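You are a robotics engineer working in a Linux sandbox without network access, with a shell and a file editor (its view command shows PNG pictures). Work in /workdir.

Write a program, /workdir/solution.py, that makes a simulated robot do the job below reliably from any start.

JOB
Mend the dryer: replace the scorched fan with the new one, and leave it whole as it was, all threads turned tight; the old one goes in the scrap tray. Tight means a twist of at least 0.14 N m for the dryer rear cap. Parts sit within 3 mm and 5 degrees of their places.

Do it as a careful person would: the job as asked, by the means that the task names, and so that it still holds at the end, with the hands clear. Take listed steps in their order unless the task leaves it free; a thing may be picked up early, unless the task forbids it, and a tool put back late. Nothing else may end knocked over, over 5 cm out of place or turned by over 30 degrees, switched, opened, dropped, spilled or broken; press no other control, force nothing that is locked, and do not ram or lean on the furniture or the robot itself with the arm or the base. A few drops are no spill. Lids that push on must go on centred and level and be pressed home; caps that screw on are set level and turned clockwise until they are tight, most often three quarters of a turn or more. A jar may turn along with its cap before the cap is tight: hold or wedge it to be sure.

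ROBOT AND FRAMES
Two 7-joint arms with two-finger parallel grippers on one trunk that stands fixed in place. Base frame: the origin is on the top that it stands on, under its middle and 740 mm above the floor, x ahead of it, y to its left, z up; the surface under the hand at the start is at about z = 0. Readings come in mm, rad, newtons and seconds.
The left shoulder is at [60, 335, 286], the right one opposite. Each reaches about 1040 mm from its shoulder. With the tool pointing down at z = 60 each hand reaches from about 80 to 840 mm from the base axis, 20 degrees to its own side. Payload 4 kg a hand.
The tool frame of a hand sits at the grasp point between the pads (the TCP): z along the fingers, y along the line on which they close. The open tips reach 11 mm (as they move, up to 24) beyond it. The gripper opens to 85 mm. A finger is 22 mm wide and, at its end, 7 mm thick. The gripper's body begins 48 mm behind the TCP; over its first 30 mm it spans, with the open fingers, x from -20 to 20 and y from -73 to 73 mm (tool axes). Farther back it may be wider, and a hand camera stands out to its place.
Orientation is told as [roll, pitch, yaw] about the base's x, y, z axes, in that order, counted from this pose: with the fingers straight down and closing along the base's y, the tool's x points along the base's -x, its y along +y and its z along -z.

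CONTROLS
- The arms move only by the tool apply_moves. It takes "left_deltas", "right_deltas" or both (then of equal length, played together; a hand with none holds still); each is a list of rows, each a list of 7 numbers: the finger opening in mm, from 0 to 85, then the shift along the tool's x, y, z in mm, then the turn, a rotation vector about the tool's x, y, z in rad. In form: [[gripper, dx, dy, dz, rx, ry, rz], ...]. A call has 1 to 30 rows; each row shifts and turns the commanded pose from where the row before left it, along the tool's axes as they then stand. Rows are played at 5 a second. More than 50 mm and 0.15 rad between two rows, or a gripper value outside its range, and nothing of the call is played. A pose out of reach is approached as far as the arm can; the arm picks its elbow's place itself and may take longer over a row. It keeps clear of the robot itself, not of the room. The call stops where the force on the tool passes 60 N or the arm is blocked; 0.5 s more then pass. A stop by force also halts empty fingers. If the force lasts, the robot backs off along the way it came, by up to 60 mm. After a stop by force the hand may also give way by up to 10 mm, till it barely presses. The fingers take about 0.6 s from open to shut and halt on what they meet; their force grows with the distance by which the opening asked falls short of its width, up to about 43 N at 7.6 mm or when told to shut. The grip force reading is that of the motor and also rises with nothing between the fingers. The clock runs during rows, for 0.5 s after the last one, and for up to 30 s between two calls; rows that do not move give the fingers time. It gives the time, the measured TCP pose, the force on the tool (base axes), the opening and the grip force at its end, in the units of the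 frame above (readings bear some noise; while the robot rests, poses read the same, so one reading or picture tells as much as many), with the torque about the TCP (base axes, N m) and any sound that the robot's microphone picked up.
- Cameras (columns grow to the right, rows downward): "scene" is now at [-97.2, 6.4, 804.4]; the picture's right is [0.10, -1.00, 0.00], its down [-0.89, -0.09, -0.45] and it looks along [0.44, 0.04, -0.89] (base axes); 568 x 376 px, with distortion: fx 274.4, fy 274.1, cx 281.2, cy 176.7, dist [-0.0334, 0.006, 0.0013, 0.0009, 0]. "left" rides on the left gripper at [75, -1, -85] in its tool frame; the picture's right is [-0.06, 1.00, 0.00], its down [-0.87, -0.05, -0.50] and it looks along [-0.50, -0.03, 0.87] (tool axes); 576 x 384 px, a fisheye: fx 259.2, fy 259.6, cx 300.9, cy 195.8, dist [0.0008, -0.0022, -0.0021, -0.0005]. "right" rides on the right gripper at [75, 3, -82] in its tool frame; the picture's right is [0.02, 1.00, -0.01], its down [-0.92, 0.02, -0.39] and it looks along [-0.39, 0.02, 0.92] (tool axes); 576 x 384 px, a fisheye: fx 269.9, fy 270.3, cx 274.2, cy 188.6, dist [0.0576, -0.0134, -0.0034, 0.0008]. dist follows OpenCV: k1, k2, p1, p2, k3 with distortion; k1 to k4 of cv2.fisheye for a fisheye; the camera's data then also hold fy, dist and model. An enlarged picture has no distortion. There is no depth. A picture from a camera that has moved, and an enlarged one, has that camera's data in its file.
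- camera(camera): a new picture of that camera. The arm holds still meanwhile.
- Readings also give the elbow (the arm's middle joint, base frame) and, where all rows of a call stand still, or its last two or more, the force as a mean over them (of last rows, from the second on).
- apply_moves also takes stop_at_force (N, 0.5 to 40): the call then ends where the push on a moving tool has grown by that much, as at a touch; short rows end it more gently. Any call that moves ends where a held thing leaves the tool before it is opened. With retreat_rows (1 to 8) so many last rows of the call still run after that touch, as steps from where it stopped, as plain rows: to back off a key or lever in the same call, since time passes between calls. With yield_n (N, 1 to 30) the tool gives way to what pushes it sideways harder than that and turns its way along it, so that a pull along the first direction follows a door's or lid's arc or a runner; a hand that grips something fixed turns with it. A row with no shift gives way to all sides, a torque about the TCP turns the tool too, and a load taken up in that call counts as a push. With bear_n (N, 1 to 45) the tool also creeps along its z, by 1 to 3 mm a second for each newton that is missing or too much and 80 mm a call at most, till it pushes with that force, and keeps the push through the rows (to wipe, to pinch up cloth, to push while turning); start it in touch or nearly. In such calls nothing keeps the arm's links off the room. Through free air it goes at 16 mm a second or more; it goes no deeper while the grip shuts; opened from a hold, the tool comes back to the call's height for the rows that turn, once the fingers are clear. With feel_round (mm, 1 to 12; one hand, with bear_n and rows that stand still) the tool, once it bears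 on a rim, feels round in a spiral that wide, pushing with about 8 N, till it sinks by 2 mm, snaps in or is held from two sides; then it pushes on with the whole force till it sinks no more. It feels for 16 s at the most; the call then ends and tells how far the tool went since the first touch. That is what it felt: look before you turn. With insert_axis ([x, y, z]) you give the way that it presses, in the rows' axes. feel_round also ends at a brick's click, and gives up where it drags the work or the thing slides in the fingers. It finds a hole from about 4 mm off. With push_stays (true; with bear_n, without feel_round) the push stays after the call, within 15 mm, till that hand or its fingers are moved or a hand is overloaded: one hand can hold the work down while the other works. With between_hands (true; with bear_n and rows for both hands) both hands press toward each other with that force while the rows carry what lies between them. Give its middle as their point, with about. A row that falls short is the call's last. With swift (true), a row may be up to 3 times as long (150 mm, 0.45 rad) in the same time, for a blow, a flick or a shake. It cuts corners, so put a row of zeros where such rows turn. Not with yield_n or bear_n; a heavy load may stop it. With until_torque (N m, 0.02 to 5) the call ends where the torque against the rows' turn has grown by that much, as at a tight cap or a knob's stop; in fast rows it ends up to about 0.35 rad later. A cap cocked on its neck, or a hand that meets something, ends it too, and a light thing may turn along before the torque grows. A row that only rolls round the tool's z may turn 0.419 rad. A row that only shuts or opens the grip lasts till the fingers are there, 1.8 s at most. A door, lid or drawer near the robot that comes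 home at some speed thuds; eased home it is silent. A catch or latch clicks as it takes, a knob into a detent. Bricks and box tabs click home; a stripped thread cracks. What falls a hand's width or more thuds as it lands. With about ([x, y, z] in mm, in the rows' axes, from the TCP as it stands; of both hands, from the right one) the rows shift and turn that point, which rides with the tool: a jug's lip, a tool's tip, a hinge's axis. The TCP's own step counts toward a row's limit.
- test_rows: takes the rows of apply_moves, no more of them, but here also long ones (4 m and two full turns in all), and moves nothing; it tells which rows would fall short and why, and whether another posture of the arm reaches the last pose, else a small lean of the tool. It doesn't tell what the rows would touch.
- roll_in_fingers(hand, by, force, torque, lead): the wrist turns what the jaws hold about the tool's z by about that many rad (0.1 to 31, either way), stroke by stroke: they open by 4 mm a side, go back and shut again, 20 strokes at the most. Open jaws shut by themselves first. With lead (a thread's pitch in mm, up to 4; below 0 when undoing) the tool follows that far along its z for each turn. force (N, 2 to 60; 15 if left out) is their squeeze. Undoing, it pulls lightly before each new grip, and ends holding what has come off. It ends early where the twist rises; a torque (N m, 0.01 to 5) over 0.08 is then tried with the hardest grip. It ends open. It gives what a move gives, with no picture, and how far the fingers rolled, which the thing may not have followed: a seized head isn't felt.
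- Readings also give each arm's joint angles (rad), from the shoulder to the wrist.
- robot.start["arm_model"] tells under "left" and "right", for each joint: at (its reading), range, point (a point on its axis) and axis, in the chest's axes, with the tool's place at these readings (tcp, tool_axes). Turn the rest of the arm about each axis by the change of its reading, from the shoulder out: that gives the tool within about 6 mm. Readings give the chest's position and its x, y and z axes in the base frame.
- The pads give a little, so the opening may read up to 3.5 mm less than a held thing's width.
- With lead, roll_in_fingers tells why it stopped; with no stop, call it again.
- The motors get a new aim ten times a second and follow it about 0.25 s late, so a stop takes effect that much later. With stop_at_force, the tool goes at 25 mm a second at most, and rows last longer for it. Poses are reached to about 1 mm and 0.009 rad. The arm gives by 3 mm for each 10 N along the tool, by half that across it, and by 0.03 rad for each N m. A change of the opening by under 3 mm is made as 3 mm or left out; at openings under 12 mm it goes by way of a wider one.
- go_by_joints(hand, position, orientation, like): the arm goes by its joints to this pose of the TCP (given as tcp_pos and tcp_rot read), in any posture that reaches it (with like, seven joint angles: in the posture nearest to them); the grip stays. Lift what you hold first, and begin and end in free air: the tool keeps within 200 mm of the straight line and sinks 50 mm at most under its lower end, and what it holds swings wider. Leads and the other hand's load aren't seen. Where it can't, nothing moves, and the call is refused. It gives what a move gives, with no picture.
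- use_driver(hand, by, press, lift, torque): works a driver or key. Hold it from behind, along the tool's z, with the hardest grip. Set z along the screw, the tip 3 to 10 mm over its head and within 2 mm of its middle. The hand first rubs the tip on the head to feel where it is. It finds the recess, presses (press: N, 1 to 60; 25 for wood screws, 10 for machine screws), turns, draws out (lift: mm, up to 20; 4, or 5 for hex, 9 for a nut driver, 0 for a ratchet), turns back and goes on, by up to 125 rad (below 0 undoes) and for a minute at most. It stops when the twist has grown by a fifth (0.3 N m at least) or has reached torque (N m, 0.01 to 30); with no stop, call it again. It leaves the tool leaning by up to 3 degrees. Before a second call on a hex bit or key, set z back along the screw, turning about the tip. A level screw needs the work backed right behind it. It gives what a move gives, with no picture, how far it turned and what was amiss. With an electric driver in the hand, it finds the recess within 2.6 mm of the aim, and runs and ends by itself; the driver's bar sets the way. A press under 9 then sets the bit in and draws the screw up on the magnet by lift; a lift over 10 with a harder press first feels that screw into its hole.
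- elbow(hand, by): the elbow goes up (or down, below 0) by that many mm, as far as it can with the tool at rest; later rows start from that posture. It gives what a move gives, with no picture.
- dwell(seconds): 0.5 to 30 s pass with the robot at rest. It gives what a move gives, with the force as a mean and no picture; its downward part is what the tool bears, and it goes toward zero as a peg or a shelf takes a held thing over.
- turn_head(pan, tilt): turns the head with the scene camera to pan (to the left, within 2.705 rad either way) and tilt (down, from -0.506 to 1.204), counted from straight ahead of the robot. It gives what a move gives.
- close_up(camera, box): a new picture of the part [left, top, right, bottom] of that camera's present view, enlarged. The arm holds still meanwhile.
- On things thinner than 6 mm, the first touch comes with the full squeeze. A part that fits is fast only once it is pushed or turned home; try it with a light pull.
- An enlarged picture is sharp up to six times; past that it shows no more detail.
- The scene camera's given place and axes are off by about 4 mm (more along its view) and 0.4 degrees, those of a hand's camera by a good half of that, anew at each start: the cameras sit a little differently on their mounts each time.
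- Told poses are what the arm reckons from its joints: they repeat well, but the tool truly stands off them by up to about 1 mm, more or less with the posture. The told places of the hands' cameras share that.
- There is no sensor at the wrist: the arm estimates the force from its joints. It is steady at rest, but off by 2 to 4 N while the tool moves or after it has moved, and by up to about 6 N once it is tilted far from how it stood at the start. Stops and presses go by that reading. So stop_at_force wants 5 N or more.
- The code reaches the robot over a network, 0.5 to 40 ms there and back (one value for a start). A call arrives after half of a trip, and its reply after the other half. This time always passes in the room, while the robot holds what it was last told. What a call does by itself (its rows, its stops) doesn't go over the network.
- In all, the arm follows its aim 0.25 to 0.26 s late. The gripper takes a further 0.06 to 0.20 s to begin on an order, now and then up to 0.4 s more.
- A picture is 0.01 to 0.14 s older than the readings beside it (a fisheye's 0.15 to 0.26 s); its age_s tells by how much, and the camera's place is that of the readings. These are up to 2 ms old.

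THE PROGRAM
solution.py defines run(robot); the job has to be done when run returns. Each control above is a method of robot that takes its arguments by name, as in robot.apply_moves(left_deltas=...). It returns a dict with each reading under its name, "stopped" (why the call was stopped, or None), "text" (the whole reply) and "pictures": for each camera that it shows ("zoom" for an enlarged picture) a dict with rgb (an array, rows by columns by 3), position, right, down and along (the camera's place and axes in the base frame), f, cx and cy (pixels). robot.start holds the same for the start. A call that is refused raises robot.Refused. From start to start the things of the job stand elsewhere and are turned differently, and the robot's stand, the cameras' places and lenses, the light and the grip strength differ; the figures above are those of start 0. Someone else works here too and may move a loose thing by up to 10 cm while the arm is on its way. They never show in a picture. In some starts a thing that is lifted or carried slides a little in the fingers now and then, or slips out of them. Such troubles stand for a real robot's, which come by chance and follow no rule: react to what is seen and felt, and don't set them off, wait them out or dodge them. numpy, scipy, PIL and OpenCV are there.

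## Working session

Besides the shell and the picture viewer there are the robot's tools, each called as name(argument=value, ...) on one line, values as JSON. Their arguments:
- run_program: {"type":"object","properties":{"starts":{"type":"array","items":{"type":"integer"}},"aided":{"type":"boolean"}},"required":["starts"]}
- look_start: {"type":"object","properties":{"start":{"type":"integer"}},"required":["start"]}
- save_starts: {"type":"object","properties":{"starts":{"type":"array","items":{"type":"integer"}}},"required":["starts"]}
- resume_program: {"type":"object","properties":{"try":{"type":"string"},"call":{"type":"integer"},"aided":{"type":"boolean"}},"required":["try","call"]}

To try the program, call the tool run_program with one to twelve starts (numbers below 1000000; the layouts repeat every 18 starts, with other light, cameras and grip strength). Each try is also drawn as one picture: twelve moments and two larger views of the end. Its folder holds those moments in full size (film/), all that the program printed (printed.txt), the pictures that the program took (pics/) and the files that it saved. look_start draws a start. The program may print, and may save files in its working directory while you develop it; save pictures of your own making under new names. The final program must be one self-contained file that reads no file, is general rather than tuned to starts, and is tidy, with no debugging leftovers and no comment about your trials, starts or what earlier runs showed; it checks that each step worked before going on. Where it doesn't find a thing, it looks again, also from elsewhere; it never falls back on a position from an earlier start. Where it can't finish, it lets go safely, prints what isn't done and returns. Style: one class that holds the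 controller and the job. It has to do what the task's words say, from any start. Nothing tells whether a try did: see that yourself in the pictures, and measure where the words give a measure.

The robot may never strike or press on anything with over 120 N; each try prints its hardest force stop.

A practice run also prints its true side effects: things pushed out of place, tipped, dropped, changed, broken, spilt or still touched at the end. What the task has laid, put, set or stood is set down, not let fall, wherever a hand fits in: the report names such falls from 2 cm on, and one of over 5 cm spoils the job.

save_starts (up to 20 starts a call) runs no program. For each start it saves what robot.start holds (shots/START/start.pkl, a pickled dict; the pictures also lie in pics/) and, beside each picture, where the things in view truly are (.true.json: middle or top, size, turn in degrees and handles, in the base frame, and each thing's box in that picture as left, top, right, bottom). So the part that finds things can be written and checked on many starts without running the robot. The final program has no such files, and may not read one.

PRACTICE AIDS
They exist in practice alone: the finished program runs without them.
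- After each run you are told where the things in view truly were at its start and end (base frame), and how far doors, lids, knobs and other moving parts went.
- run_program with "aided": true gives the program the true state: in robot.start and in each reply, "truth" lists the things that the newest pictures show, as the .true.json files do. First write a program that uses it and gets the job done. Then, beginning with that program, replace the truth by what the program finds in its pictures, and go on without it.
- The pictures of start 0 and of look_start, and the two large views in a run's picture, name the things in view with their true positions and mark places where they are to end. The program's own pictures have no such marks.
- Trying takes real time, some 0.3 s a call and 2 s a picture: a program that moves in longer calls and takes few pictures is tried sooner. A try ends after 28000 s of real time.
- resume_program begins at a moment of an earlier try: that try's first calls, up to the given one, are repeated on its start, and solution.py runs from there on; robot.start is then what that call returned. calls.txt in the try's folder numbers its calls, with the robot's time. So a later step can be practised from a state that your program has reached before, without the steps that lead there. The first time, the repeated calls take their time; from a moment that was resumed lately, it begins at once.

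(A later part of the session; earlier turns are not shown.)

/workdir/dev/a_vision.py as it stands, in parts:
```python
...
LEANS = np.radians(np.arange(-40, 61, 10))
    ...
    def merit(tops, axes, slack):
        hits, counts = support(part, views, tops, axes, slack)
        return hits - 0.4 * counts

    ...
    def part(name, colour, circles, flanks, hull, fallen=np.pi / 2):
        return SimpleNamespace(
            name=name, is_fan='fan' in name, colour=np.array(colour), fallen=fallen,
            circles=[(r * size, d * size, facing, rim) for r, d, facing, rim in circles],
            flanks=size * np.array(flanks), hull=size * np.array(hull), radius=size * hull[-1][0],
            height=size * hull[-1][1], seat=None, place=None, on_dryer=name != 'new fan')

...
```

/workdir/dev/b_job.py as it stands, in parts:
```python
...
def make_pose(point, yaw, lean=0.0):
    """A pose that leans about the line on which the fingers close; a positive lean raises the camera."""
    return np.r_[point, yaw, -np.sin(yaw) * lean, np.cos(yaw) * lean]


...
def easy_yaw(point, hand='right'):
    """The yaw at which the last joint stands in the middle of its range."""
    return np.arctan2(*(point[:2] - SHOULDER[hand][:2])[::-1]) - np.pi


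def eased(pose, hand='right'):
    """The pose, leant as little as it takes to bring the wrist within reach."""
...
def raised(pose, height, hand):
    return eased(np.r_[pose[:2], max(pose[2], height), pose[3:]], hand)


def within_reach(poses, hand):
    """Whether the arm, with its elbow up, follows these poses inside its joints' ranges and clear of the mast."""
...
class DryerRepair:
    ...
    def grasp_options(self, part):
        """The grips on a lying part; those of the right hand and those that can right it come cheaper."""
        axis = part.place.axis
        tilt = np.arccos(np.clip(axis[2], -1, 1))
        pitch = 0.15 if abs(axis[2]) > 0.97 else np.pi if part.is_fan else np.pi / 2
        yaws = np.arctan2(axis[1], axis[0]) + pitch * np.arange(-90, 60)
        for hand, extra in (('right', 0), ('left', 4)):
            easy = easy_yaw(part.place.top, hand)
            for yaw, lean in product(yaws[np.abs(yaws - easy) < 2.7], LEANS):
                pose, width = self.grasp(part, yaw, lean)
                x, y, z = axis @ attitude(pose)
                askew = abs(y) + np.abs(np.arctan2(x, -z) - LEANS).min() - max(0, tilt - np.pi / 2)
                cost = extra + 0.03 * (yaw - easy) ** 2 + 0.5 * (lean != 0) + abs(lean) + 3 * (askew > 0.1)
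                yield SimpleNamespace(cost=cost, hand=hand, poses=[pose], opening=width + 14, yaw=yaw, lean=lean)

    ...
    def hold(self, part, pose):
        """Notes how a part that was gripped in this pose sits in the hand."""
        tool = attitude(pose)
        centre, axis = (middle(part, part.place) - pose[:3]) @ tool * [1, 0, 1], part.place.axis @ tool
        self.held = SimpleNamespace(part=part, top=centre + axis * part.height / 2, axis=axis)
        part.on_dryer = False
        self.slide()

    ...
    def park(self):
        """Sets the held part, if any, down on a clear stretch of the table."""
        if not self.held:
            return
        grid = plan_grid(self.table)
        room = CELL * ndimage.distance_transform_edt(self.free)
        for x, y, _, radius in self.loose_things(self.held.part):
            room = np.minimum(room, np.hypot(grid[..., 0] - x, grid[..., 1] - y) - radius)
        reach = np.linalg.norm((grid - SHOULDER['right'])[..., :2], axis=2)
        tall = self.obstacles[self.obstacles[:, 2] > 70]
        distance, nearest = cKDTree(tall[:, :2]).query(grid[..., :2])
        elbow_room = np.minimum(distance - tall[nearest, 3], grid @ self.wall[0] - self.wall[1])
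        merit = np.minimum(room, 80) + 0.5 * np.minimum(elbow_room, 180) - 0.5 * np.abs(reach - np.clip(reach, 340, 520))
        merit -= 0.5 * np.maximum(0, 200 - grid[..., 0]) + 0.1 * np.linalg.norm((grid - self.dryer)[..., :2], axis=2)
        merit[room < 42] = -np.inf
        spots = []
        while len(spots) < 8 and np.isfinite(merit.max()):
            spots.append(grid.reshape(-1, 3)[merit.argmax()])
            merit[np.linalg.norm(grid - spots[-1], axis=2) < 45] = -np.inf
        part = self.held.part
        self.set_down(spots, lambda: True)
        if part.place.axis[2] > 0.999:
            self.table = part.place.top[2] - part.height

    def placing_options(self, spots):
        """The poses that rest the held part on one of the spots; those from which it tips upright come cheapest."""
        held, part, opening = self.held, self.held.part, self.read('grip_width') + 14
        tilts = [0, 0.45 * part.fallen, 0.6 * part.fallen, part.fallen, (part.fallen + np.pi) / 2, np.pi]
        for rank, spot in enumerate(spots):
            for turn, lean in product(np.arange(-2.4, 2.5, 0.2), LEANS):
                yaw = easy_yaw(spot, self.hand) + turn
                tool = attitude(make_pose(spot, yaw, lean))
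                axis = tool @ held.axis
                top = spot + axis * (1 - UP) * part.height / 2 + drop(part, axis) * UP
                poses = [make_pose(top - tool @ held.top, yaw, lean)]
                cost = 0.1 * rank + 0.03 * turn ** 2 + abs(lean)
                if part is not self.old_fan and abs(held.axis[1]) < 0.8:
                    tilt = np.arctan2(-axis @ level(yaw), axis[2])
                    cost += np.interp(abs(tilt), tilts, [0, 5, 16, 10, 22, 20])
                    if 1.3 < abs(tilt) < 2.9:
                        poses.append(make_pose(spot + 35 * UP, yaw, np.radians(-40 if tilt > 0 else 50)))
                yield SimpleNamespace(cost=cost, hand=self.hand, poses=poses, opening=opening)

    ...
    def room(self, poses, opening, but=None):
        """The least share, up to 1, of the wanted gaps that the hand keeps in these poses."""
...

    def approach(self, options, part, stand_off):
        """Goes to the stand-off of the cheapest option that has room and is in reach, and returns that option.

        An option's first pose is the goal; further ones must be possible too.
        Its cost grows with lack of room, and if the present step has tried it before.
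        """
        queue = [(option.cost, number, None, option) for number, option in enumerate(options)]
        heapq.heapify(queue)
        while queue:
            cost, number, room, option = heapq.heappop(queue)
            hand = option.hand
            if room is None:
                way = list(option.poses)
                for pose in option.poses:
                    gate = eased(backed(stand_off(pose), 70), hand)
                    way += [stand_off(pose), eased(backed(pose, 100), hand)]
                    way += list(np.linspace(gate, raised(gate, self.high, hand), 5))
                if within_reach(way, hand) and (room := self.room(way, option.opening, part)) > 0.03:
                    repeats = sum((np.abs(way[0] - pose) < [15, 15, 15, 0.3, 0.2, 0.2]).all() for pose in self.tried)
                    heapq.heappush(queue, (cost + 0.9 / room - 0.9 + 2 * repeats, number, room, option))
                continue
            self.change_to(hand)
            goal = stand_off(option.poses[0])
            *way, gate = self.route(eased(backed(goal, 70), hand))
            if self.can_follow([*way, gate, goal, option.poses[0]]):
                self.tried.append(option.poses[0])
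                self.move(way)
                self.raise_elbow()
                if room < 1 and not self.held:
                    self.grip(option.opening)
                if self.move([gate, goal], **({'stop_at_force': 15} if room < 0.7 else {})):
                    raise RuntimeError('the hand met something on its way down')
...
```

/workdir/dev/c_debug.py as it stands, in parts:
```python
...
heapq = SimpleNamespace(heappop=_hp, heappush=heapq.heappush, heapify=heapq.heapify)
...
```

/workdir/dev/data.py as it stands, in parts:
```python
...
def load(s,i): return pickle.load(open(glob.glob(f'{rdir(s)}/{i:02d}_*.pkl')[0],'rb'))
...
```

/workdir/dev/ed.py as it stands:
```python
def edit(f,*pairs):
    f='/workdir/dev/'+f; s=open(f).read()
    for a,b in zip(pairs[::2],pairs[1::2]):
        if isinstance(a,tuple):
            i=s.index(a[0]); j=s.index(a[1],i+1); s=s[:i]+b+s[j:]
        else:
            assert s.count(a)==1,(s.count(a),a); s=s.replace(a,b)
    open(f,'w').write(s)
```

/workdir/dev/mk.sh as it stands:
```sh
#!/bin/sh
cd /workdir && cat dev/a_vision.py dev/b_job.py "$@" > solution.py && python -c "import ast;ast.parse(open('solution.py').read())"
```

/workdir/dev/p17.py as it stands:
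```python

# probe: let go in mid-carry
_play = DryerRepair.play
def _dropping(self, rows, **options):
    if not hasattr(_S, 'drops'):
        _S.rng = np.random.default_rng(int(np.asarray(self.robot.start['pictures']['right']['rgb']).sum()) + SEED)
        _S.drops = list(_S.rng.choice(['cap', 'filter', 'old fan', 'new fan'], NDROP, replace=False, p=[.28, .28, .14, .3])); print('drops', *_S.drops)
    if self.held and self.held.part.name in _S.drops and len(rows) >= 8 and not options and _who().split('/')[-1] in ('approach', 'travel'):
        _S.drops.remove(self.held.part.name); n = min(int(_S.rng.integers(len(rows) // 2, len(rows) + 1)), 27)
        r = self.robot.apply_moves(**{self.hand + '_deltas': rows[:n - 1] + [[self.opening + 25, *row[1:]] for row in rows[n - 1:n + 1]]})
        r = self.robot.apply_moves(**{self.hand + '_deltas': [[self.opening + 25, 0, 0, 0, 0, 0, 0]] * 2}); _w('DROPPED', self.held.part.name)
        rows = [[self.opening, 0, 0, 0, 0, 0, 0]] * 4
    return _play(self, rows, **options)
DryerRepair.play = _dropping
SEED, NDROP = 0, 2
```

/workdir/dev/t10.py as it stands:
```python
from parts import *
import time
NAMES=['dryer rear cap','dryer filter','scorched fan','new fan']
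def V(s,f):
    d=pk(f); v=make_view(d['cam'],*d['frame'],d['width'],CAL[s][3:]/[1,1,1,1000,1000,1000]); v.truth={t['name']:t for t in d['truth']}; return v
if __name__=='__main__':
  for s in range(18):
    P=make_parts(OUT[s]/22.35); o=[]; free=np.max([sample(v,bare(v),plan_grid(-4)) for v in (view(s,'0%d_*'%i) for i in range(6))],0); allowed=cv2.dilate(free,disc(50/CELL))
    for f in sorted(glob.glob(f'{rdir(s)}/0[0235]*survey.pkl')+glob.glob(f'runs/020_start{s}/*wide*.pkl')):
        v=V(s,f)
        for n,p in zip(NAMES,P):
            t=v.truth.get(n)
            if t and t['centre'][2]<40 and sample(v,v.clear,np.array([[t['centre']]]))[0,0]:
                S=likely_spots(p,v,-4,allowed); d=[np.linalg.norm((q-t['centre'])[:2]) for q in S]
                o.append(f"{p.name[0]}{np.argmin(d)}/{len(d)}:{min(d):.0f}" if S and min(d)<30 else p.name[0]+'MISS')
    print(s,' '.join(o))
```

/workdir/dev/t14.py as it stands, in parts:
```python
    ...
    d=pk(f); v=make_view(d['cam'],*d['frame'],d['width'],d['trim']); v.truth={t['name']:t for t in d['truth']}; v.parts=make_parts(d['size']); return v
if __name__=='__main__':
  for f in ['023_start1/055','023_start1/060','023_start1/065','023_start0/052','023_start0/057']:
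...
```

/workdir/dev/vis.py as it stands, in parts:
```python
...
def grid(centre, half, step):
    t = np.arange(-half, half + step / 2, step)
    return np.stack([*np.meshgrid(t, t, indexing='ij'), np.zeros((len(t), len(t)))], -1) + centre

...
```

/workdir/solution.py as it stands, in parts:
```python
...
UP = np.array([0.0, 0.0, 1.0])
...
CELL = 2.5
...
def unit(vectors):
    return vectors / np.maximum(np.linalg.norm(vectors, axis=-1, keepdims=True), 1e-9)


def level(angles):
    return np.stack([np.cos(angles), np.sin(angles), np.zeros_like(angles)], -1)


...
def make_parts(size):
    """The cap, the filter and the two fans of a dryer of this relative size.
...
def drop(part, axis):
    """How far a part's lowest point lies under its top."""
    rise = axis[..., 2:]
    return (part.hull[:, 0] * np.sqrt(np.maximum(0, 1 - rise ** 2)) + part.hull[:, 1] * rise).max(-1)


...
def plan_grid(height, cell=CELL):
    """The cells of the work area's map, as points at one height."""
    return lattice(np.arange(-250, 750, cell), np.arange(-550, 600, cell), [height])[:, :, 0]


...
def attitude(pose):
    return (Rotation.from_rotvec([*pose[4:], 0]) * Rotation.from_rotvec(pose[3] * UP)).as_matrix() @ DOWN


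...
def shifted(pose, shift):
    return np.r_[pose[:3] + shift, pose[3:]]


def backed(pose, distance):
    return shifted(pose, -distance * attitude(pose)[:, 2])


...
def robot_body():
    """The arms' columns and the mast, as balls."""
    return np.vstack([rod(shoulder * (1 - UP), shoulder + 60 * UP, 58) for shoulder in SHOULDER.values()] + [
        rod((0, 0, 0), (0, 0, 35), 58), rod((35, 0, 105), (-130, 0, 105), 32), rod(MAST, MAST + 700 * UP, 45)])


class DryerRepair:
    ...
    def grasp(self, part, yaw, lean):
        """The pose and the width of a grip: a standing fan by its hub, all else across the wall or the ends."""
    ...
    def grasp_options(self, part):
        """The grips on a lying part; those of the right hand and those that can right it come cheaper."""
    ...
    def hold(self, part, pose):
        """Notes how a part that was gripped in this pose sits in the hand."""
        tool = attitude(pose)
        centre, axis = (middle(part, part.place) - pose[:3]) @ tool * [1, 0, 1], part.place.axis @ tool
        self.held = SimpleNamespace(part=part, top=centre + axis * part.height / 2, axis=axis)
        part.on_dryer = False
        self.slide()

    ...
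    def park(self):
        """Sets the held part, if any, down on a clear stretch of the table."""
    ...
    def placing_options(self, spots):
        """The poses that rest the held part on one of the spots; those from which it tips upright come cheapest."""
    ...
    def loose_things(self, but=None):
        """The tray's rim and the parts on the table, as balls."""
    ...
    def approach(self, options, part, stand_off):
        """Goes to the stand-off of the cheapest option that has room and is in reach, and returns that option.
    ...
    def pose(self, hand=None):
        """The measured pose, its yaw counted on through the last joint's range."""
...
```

```bash
cd /workdir && dev/mk.sh && head -20 dev/t14.py && ls -d runs/02[35678]_* runs/03*_* | tr '\n' ' ' && cat > dev/t23.py <<'EOF'
"""offline righting simulation"""
import sys,glob,pickle,re,os
sys.path.insert(0,'/workdir')
from solution import *
import solution as S
from multiprocessing import Pool
class Sim(DryerRepair):
    def __init__(s,m):
        s.hand='right'; s.table=-4; s.parts=s.cap,s.filter,s.old_fan,s.new_fan=make_parts(1); s.tried=[]
        s.__dict__.update(m); s.high=s.dryer[2]+75; s.held=None; s.log=[]
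        s.obstacles=np.vstack([robot_body(),s.obstacles[np.isin(s.obstacles[:,3],(5,38))]])
    def change_to(s,h): s.hand=h
    def route(s,g): return [g]
    def can_follow(s,p): return True
    def move(s,*a,**k): return False
    def raise_elbow(s): pass
    def grip(s,o): pass
    def read(s,n): return s.width
    def pick(s,part):
        o=s.approach(s.grasp_options(part),part,lambda p:backed(p,55)); pose,s.width=s.grasp(part,o.yaw,o.lean)
        s.slide=lambda:0; s.hold(part,pose); s.log.append(f'{s.hand[0]}G{np.degrees(o.lean):.0f}')
    def set_down(s,spots,r):
        h=s.held; p=h.part; o=s.approach(s.placing_options(spots),p,lambda q:shifted(q,40*UP)); pose=o.poses[0]; T=attitude(pose)
        ax=T@h.axis; c=pose[:3]+T@h.top-ax*p.height/2; t=np.degrees(np.arccos(np.clip(ax[2],-1,1)))
        n=(0 if t<72 else 149 if t<165 else 180) if p.is_fan else (0 if t<48 else 90 if t<125 else 180)
        ax=np.sin(np.radians(n))*unit(ax*(1-UP))+np.cos(np.radians(n))*UP
        top=c+ax*p.height/2; top[2]=s.table+drop(p,ax); p.place=SimpleNamespace(top=top,axis=ax); p.on_dryer=False; s.held=None
        s.log.append(f'P{np.degrees(pose[4:]@[-np.sin(pose[3]),np.cos(pose[3])]):.0f}>{t:.0f}')
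def one(a):
    f,seed=a; s=Sim(pickle.load(open(f,'rb'))); rng=np.random.default_rng(seed)
    for p in (s.cap,s.filter):
        s.width=2*p.radius; s.held=SimpleNamespace(part=p,top=np.array([0,0,-5.]),axis=-UP); s.park()
    p=s.parts[[3,3,3,0,1][seed%5]]; s.log=[]; s.tried=[]
    g=plan_grid(s.table); ok=ndimage.distance_transform_edt(s.free)*CELL>p.radius+3
    ok&=np.linalg.norm((g-s.dryer+[-40,100,0])[...,:2],axis=2)<220
    for x,y,_,r in s.loose_things(p): ok&=np.hypot(g[...,0]-x,g[...,1]-y)>r+p.radius
    c=g[ok][rng.integers(ok.sum())]; t=np.pi if seed%3==0 else p.fallen; ax=np.sin(t)*level(np.array(rng.uniform(0,6.28)))+np.cos(t)*UP
    p.place=SimpleNamespace(top=c+drop(p,ax)*UP,axis=ax); p.on_dryer=False; n=99
    try:
        for i in range(10):
            s.pick(p); s.park()
            if p.place.axis[2]>.99: n=i+1; break
    except RuntimeError as e: s.log.append('NOROOM')
    return f[9:-8],p.name,round(np.degrees(t)),n,c[:2].round().tolist(),' '.join(s.log)
if __name__=='__main__':
    maps={}
    for f in sorted(glob.glob('runs/02[3-9]_*/map.pkl')+glob.glob('runs/03*/map.pkl')): maps[int(re.search(r'start(\d+)',f)[1])%18]=f
    R=Pool(2).map(one,[(f,5*k+i) for k,f in sorted(maps.items()) for i in range(5)],1)
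    for key in (('new fan',149),('new fan',180),('cap',90),('filter',90),('cap',180),('filter',180)): print(key,sorted(r[3] for r in R if r[1:3]==key))
    for r in R:
        if r[3]>4: print(*r[:5],r[5][:130])
EOF
time python dev/t23.py
```

```text
from t10 import *
def W(f):
    d=pk(f); v=make_view(d['cam'],*d['frame'],d['width'],d['trim']); v.truth={t['name']:t for t in d['truth']}; v.parts=make_parts(d['size']); return v
if __name__=='__main__':
  for f in ['023_start1/055','023_start1/060','023_start1/065','023_start0/052','023_start0/057']:
    v=W(f'runs/{f}.pkl'); m=pk(f'runs/{f[:10]}/map.pkl'); print([round(np.linalg.norm(q-v.truth[NAMES[0]]['centre'])) for q in likely_spots(v.parts[0],v,-4,cv2.dilate(np.uint8(m['free']),disc(22)))])
  ims=[]
  for f in sorted(glob.glob('runs/020*/*far.pkl')):
    s=int(f.split('start')[1].split('/')[0]); v=V(s,f); pi=['cap','fil','old'].index(f[-10:-7]); p=make_parts(OUT[s]/22.35)[pi]; t=v.truth.get(NAMES[pi])
    if t is None: continue
    b=fit_lying(p,[v],np.array(t['centre'])+[4,-3,0.],-4); (h,),(c,)=support(p,[v],b.top[None],b.axis[None],.5)
    ims.append((draw(v,p,b.top,b.axis),f"{s} {(middle(p,b)-t['centre']).round()} {np.degrees(np.arccos(b.axis[2])):.0f}/{t['tilt']} {h/c:.2f} {int(has_colour(p,v,b))}"))
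  sheet(ims,'v/a.png',6,290)
runs/023_start0 runs/023_start1 runs/025_start2 runs/025_start3 runs/025_start4 runs/025_start5 runs/025_start6 runs/025_start7 runs/026_start10 runs/026_start11 runs/026_start12 runs/026_start13 runs/026_start14 runs/026_start15 runs/026_start16 runs/026_start17 runs/026_start8 runs/026_start9 runs/027_start11 runs/027_start12 runs/027_start14 runs/027_start15 runs/027_start16 runs/027_start17 runs/027_start9 runs/028_start18 runs/028_start19 runs/028_start20 runs/028_start21 runs/028_start22 runs/028_start23 runs/028_start24 runs/028_start25 runs/028_start26 runs/028_start27 runs/028_start28 runs/028_start29 runs/030_start30 runs/030_start31 runs/030_start32 runs/030_start33 runs/031_start30 runs/031_start31 runs/031_start34 runs/031_start35 runs/031_start36 runs/031_start37 ('new fan', 149) [1, 1, 1, 1, 2, 2, 2, 2, 2, 2, 2, 2, 2, 2, 2, 2, 2, 2, 3, 3, 3, 9, 99, 99, 99, 99, 99, 99, 99, 99, 99, 99, 99, 99, 99, 99]
('new fan', 180) [2, 2, 2, 2, 2, 2, 2, 2, 2, 2, 2, 2, 7, 99, 99, 99, 99, 99]
('cap', 90) [1, 1, 1, 2, 2, 2, 2, 2, 2, 2, 2, 2]
('filter', 90) [1, 2, 2, 2, 2, 2, 2, 2, 2, 3, 99, 99]
('cap', 180) [2, 2, 2, 2, 2, 99]
('filter', 180) [2, 2, 2, 2, 4, 99]
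start36 new fan 180 99 [405.0, -65.0] rG-30 P0>150 rG-30 P-30>149 rG0 P0>149 rG-30 P-30>149 rG0 P0>149 rG-30 P-30>149 rG0 P0>149 rG-30 P-30>149 rG0 P0>149 rG-30 P-30>14
start36 new fan 149 99 [270.0, -45.0] rG0 P0>149 rG-30 P-30>149 rG0 P0>149 rG-30 P-30>149 rG0 P0>149 rG-30 P-30>149 rG0 P0>149 rG-30 P-30>149 rG0 P0>149 rG-30 P-30>149
start36 new fan 149 99 [400.0, 48.0] NOROOM
start37 new fan 149 99 [315.0, -38.0] rG0 P10>159 rG-30 P-30>149 rG0 P0>149 rG-30 P-30>149 rG0 P0>149 rG-30 P-30>149 rG0 P0>149 rG0 P30>179 rG-30 P0>150 rG-30 P-30>149
start37 new fan 180 99 [220.0, 208.0] rG-20 P10>150 rG0 P10>159 rG-30 P-30>149 rG0 P0>149 rG-30 P-30>149 rG0 P0>149 rG-30 P-30>149 rG0 P0>149 rG-30 P-30>149 rG0 P30>179
start37 new fan 149 99 [432.0, -8.0] rG10 P10>149 rG0 P10>159 rG-30 P-30>149 rG0 P0>149 rG-30 P-30>149 rG0 P0>149 rG-30 P-30>149 rG0 P0>149 rG-30 P-30>149 rG0 P30>179
start20 filter 90 99 [110.0, 32.0] NOROOM
start22 new fan 149 99 [378.0, -105.0] rG-30 P-30>149 rG0 P0>149 rG-30 P-30>149 rG0 P0>149 rG-30 P-30>149 rG-30 P-30>149 rG0 P0>149 rG-30 P-30>149 rG0 P0>149 rG0 P0>149
start22 new fan 180 99 [230.0, -162.0] rG-30 P0>150 rG-30 P-30>149 rG0 P0>149 rG-30 P-30>149 rG-30 P-30>149 rG0 P0>149 rG0 P0>149 rG-30 P-30>149 rG0 P0>149 rG-30 P-30>14
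start22 new fan 149 99 [348.0, 125.0] rG30 P20>159 rG-30 P-30>149 rG0 P0>149 rG-30 P-30>149 rG0 P0>149 rG-30 P-30>149 rG-30 P-30>149 rG0 P0>149 rG-30 P-30>149 rG0 P0>14
start22 filter 180 99 [270.0, -152.0] rG-30 P-30>180 rG-30 P-20>170 rG0 P0>180 rG0 P0>180 rG-30 P-20>170 rG-30 P-20>170 rG-30 P-20>170 rG-40 P30>110 rG0 P-20>70 rG0 P0>
start24 cap 180 99 [460.0, -170.0] rG-30 P-30>180 rG-30 P-30>180 rG-30 P-30>180 rG-30 P-30>180 rG-30 P-30>180 rG-30 P-20>170 rG-30 P-20>170 rG0 P0>180 rG0 P0>180 rG0
start25 new fan 149 99 [72.0, 118.0] rG-10 P-10>149 rG-30 P-30>149 rG-30 P-30>149 rG-30 P-30>149 rG-30 P-30>149 rG-30 P-30>149 rG-30 P-30>149 rG-30 P-30>149 rG0 P30>17
start25 new fan 149 99 [85.0, 152.0] rG20 P20>149 rG-30 P-30>149 rG-30 P-30>149 rG0 P30>179 rG-30 P0>150 rG-30 P-30>149 rG-30 P-30>149 rG-30 P-30>149 rG-30 P-30>149 rG
start26 new fan 149 9 [305.0, -90.0] rG20 P20>149 rG-30 P-30>149 rG-30 P-30>149 rG-30 P-30>149 rG-30 P-30>149 rG0 P0>149 rG-30 P-30>149 rG0 P0>149 rG-30 P50>69
start26 new fan 180 7 [80.0, 62.0] rG-20 P10>150 rG-30 P-30>149 rG-30 P-30>149 rG-30 P-30>149 rG-30 P-30>149 rG0 P0>149 rG-30 P50>69
start28 new fan 149 99 [382.0, -12.0] NOROOM
start28 new fan 180 99 [288.0, -28.0] rG-30 P0>150 rG-30 P-30>149 rG0 P0>149 rG-30 P-30>149 rG0 P0>149 rG-30 P-30>149 rG0 P0>149 rG-30 P-30>149 rG0 P0>149 rG-30 P-30>14
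start28 new fan 149 99 [440.0, 162.0] rG-30 P-30>149 rG0 P0>149 rG-30 P-30>149 rG0 P0>149 rG-30 P-30>149 rG0 P0>149 rG-30 P-30>149 rG0 P0>149 rG-30 P-30>149 rG0 P0>149
start31 new fan 149 99 [495.0, 170.0] NOROOM
start33 new fan 149 99 [95.0, 58.0] NOROOM
start33 filter 90 99 [110.0, -48.0] NOROOM
start35 new fan 149 99 [340.0, 22.0] rG0 P0>149 rG-30 P-30>149 rG0 P0>149 rG-30 P-30>149 rG0 P0>149 rG-30 P-30>149 rG0 P0>149 rG-30 P-30>149 rG0 P0>149 rG0 P0>149
start35 new fan 149 99 [412.0, -50.0] rG0 P0>149 rG-30 P-30>149 rG0 P0>149 rG-30 P-30>149 rG0 P0>149 rG-30 P-30>149 rG0 P0>149 rG-30 P-30>149 rG0 P0>149 rG-30 P-30>149
start35 new fan 180 99 [322.0, -148.0] rG-30 P0>150 rG-30 P-30>149 rG0 P0>149 rG-30 P-30>149 rG0 P0>149 rG-30 P-30>149 rG0 P0>149 rG-30 P-30>149 rG0 P0>149 rG-30 P-30>14
real	3m23.902s
user	6m32.266s
sys	0m6.170s
```

```bash
cd /workdir && cat > dev/t24.py <<'EOF'
from t23 import *
def wayof(s,pose,so,hand='right'):
    gate=eased(backed(so(pose),70),hand)
    return [pose,so(pose),eased(backed(pose,100),hand),*np.linspace(gate,raised(gate,s.high,hand),5)]
def one(f):
    s=Sim(pickle.load(open(f,'rb')))
    for p in (s.cap,s.filter):
        s.width=2*p.radius; s.held=SimpleNamespace(part=p,top=np.array([0,0,-5.]),axis=-UP); s.park()
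    got=[]; s.held=SimpleNamespace(part=s.new_fan); s.new_fan.place=s.cap.place
    s.set_down=lambda sp,r: got.extend(sp); s.park(); s.table=-4
    g=plan_grid(s.table); room=ndimage.distance_transform_edt(s.free)*CELL
    for x,y,_,r in s.loose_things(s.new_fan): room=np.minimum(room,np.hypot(g[...,0]-x,g[...,1]-y)-r)
    allsp=g[::16,::16][room[::16,::16]>35]
    out=f'{f[9:-8]} n={len(got)}/{len(allsp)}'
    for spots,hands in ((got,['right']),(allsp,['right']),(allsp,['left'])):
      out+='\n   '
      for lean in (-50,-40,-30,40,50,60):
        best=0;n1=n2=0
        for sp,hand,turn in product(spots,hands,np.arange(-2.4,2.5,.3)):
            pose=make_pose(sp+27*UP,easy_yaw(sp,hand)+turn,np.radians(lean))
            if not within_reach([pose],hand): continue
            n1+=1
            if s.room([pose],54,s.new_fan)<.3: continue
            w=wayof(s,pose,lambda q:shifted(q,40*UP),hand)
            if within_reach(w,hand):
                r=s.room(w,54,s.new_fan); best=max(best,r); n2+=r>.4
        out+=f' {lean}:{n1}/{n2}/{best:.1f}'
    return out
if __name__=='__main__':
    maps={}
    for f in sorted(glob.glob('runs/02[3-9]_*/map.pkl')+glob.glob('runs/03*/map.pkl')): maps[int(re.search(r'start(\d+)',f)[1])%18]=f
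    for o in Pool(2).map(one,[maps[k] for k in (0,1,4,6,7,10,17,2)],1): print(o)
EOF
time python dev/t24.py
```

```text
start36 n=8/122
    -50:110/0/0.0 -40:120/5/0.7 -30:133/8/1.0 40:80/8/0.7 50:56/0/0.0 60:44/0/0.0
    -50:1121/251/0.5 -40:1061/309/1.0 -30:1000/363/1.0 40:457/91/1.0 50:393/46/1.0 60:310/26/1.0
    -50:1071/276/0.5 -40:1010/300/1.0 -30:936/336/1.0 40:627/201/1.0 50:529/120/1.0 60:406/74/1.0
start37 n=8/142
    -50:117/0/0.4 -40:128/3/0.8 -30:134/10/0.9 40:68/2/0.5 50:56/0/0.0 60:44/0/0.0
    -50:1248/279/0.5 -40:1195/314/1.0 -30:1112/333/1.0 40:493/60/1.0 50:418/39/1.0 60:345/20/1.0
    -50:1202/275/0.5 -40:1142/313/1.0 -30:1069/339/1.0 40:624/193/1.0 50:515/106/1.0 60:398/58/1.0
start22 n=8/114
    -50:113/1/0.5 -40:117/8/1.0 -30:120/18/1.0 40:40/3/0.8 50:28/0/0.0 60:20/0/0.0
    -50:1073/157/0.5 -40:1011/179/1.0 -30:919/190/1.0 40:468/106/1.0 50:422/75/1.0 60:346/47/1.0
    -50:1040/288/0.5 -40:1010/344/1.0 -30:994/424/1.0 40:559/138/1.0 50:442/61/1.0 60:327/22/1.0
start24 n=8/195
    -50:115/2/0.5 -40:119/6/1.0 -30:125/12/1.0 40:64/6/1.0 50:46/1/0.8 60:37/0/0.3
    -50:1324/276/0.5 -40:1300/350/1.0 -30:1246/400/1.0 40:765/295/1.0 50:668/204/1.0 60:561/116/1.0
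    -50:2080/894/0.5 -40:2040/1044/1.0 -30:1955/1153/1.0 40:917/428/1.0 50:714/237/1.0 60:533/95/1.0
start25 n=8/126
    -50:113/9/0.5 -40:118/11/1.0 -30:122/25/1.0 40:52/3/0.7 50:40/0/0.3 60:32/0/0.0
    -50:1278/327/0.5 -40:1263/343/1.0 -30:1208/367/1.0 40:464/44/1.0 50:393/21/1.0 60:300/12/1.0
    -50:989/171/0.5 -40:950/191/1.0 -30:918/265/1.0 40:664/188/1.0 50:549/127/1.0 60:433/63/1.0
start28 n=8/144
    -50:109/34/0.5 -40:111/44/1.0 -30:113/71/1.0 40:22/4/1.0 50:16/0/0.0 60:14/0/0.0
    -50:1406/373/0.5 -40:1372/423/1.0 -30:1329/496/1.0 40:706/181/1.0 50:555/75/1.0 60:431/29/1.0
    -50:1363/268/0.5 -40:1378/337/1.0 -30:1419/461/1.0 40:885/346/1.0 50:671/183/1.0 60:495/82/1.0
start35 n=8/165
    -50:108/36/0.5 -40:106/44/1.0 -30:113/72/1.0 40:26/6/0.8 50:18/0/0.1 60:12/0/0.0
    -50:1724/573/0.5 -40:1715/635/1.0 -30:1715/699/1.0 40:782/199/1.0 50:588/94/1.0 60:434/47/1.0
    -50:1324/218/0.5 -40:1305/280/1.0 -30:1288/412/1.0 40:846/291/1.0 50:679/162/1.0 60:538/85/1.0
start20 n=8/169
    -50:106/1/0.4 -40:105/2/0.8 -30:112/8/1.0 40:39/1/0.5 50:20/1/0.5 60:17/0/0.0
    -50:1308/274/0.5 -40:1252/333/1.0 -30:1197/367/1.0 40:492/125/1.0 50:431/85/1.0 60:364/47/1.0
    -50:1561/526/0.5 -40:1489/586/1.0 -30:1370/630/1.0 40:699/227/1.0 50:590/145/1.0 60:460/86/1.0
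real	0m55.576s
user	1m39.151s
sys	0m0.401s
```

```bash
cd /workdir && cat > /tmp/e.py <<'EOF'
from ed import edit
edit('b_job.py',
'''0.97 else np.pi if part.is_fan else np.pi / 2''', '''0.97 else np.pi / 6 if part.is_fan else np.pi / 2''',
'''                x, y, z = axis @ attitude(pose)
                askew = abs(y) + np.abs(np.arctan2(x, -z) - LEANS).min() - max(0, tilt - np.pi / 2)
                cost = extra + 0.03 * (yaw - easy) ** 2 + 0.5 * (lean != 0) + abs(lean) + 3 * (askew > 0.1)
''', '''                _, y, z = axis @ attitude(pose)
                askew = 2 * abs(y) + 6 * max(0, np.arccos(np.clip(-z, -1, 1)) - 0.7)
                cost = extra + 0.03 * (yaw - easy) ** 2 + 0.5 * (lean != 0) + abs(lean) + askew
''',
'''        tilt = np.arccos(np.clip(axis[2], -1, 1))
        pitch =''', '''        pitch =''',
'''part.place.axis @ tool
''', '''part.place.axis @ tool
        if abs(axis[1]) < 0.8:
            axis = unit(axis * [1, 0, 1])
''',
'''        while len(spots) < 8 and np.isfinite(merit.max()):
            spots.append(grid.reshape(-1, 3)[merit.argmax()])
            merit[np.linalg.norm(grid - spots[-1], axis=2) < 45] = -np.inf''',
'''        while len(spots) < 36 and np.isfinite(merit.max()):
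            spots.append(grid.reshape(-1, 3)[merit.argmax()])
            merit[np.linalg.norm(grid - spots[-1], axis=2) < 50] = -np.inf''',
'''        merit[room < 42] = -np.inf''', '''        merit[(room < 42) | (grid[..., 0] < 0)] = -np.inf''',
'''np.arange(-2.4, 2.5, 0.2), LEANS''', '''np.arange(-2.4, 2.5, 0.3), LEANS''',
'''        queue = [(option.cost, number, None, option) for number, option in enumerate(options)]
''', '''        queue = [(option.cost, number, None, option) for number, option in enumerate(options)
                 if within_reach(option.poses, option.hand)]
''')
EOF
PYTHONPATH=dev python /tmp/e.py && dev/mk.sh && time python dev/t23.py
```

```text
('new fan', 149) [1, 1, 1, 1, 1, 1, 2, 2, 2, 2, 2, 2, 2, 2, 2, 2, 2, 2, 2, 2, 2, 2, 2, 2, 2, 2, 2, 2, 2, 2, 2, 2, 2, 3, 4, 5]
('new fan', 180) [2, 2, 2, 2, 2, 2, 2, 2, 2, 2, 2, 2, 2, 2, 2, 2, 4, 4]
('cap', 90) [1, 1, 1, 1, 1, 1, 1, 1, 2, 2, 2, 2]
('filter', 90) [1, 1, 1, 1, 1, 2, 2, 2, 2, 2, 99, 99]
('cap', 180) [2, 2, 2, 2, 2, 2]
('filter', 180) [2, 2, 2, 2, 3, 3]
start20 filter 90 99 [110.0, 32.0] NOROOM
start22 new fan 149 5 [348.0, 125.0] rG-10 P20>178 rG-40 P0>140 rG30 P20>143 rG30 P20>143 rG50 P-40>59
start33 filter 90 99 [110.0, -48.0] NOROOM
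real	3m58.567s
user	7m39.156s
sys	0m13.995s
```

```bash
cd /workdir && cat > /tmp/e.py <<'EOF'
from ed import edit
edit('b_job.py',
('    def approach(', "            self.change_to(hand)\n            goal = "), '''    def room_for(self, option, part, stand_off):
        """The room on the way to an option's poses and back; none if the arm cannot follow that way."""
        way, hand = list(option.poses), option.hand
        if not within_reach(way, hand):
            return 0
        for pose in option.poses:
            gate = eased(backed(stand_off(pose), 70), hand)
            way += [stand_off(pose), eased(backed(pose, 100), hand), *np.linspace(gate, raised(gate, self.high, hand), 5)]
        return self.room(way, option.opening, part) if within_reach(way, hand) else 0

    def approach(self, options, part, stand_off):
        """Goes to the stand-off of the cheapest option that has room and is in reach, and returns that option.

        An option's first pose is the goal; further ones must be possible too.
        Its cost grows with lack of room, and if the present step has tried it before.
        """
        queue = [(option.cost, number, None, option) for number, option in enumerate(options)]
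        heapq.heapify(queue)
        while queue:
            cost, number, room, option = heapq.heappop(queue)
            if room is None:
                if (room := self.room_for(option, part, stand_off)) > 0.03:
                    repeats = sum((np.abs(option.poses[0] - pose) < [15, 15, 15, 0.3, 0.2, 0.2]).all() for pose in self.tried)
                    heapq.heappush(queue, (cost + 0.9 / room - 0.9 + 2 * repeats, number, room, option))
                continue
''',
'''            self.change_to(hand)
            goal = stand_off(option.poses[0])
            *way, gate = self.route(eased(backed(goal, 70), hand))''', '''            self.change_to(option.hand)
            goal = stand_off(option.poses[0])
            *way, gate = self.route(eased(backed(goal, 70), self.hand))''')
EOF
PYTHONPATH=dev python /tmp/e.py && dev/mk.sh && cat > dev/t25.py <<'EOF'
from t23 import *
maps={}
for f in sorted(glob.glob('runs/02[3-9]_*/map.pkl')+glob.glob('runs/03*/map.pkl')): maps[int(re.search(r'start(\d+)',f)[1])%18]=f
ims=[]
for k,f in sorted(maps.items()):
    s=Sim(pickle.load(open(f,'rb'))); got=[]; s.held=SimpleNamespace(part=s.new_fan); s.new_fan.place=SimpleNamespace(top=s.dryer,axis=-UP)
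    s.set_down=lambda sp,r: got.extend(sp); s.park()
    im=np.uint8(np.dstack([s.free*110+60]*3)); P=lambda p:(int((p[1]+550)/CELL),int((p[0]+250)/CELL))
    for b in np.vstack([s.obstacles,s.loose_things(s.new_fan)]): cv2.circle(im,P(b),int(b[3]/CELL),(0,0,200),-1)
    for i,p in enumerate(got): cv2.circle(im,P(p),6,(0,255-6*i,0) if i else (255,0,0),-1)
    im=np.ascontiguousarray(im[::-1,::-1]); cv2.putText(im,str(k),(5,30),0,1,(255,255,255),2); ims.append(cv2.resize(im,(299,260),interpolation=cv2.INTER_AREA))
cv2.imwrite('v/a.png',np.vstack([np.hstack(ims[i:i+6]) for i in (0,6,12)]))
EOF
python dev/t25.py
```

```text
(no output)
```

View /workdir/v/a.png

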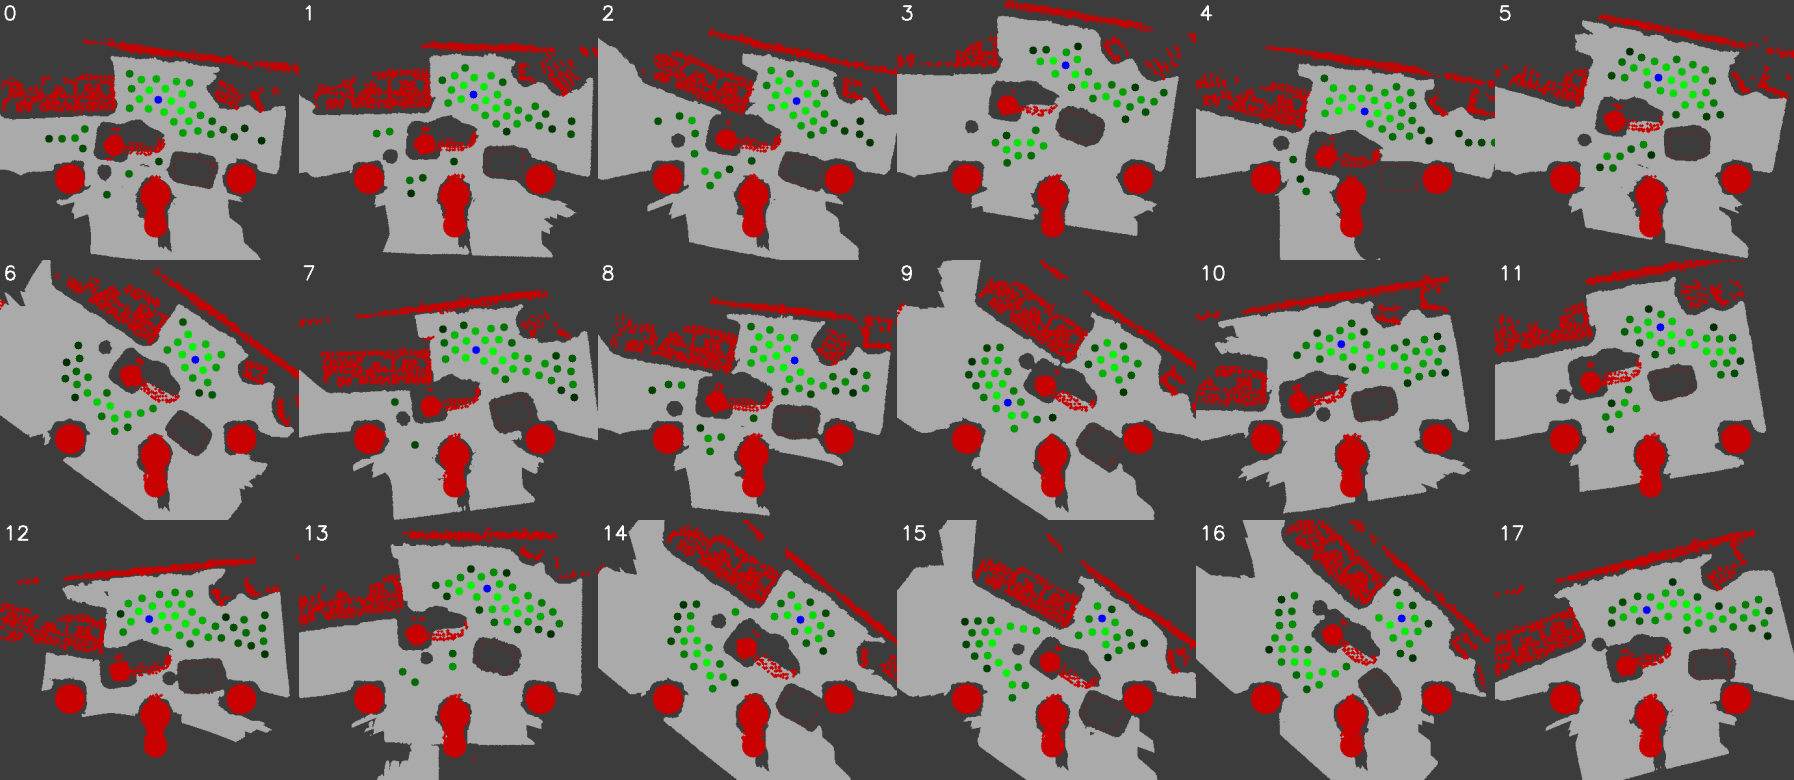

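```bash
cd /workdir && dev/mk.sh dev/c_debug.py dev/p17.py
```

```text
(no output)
```

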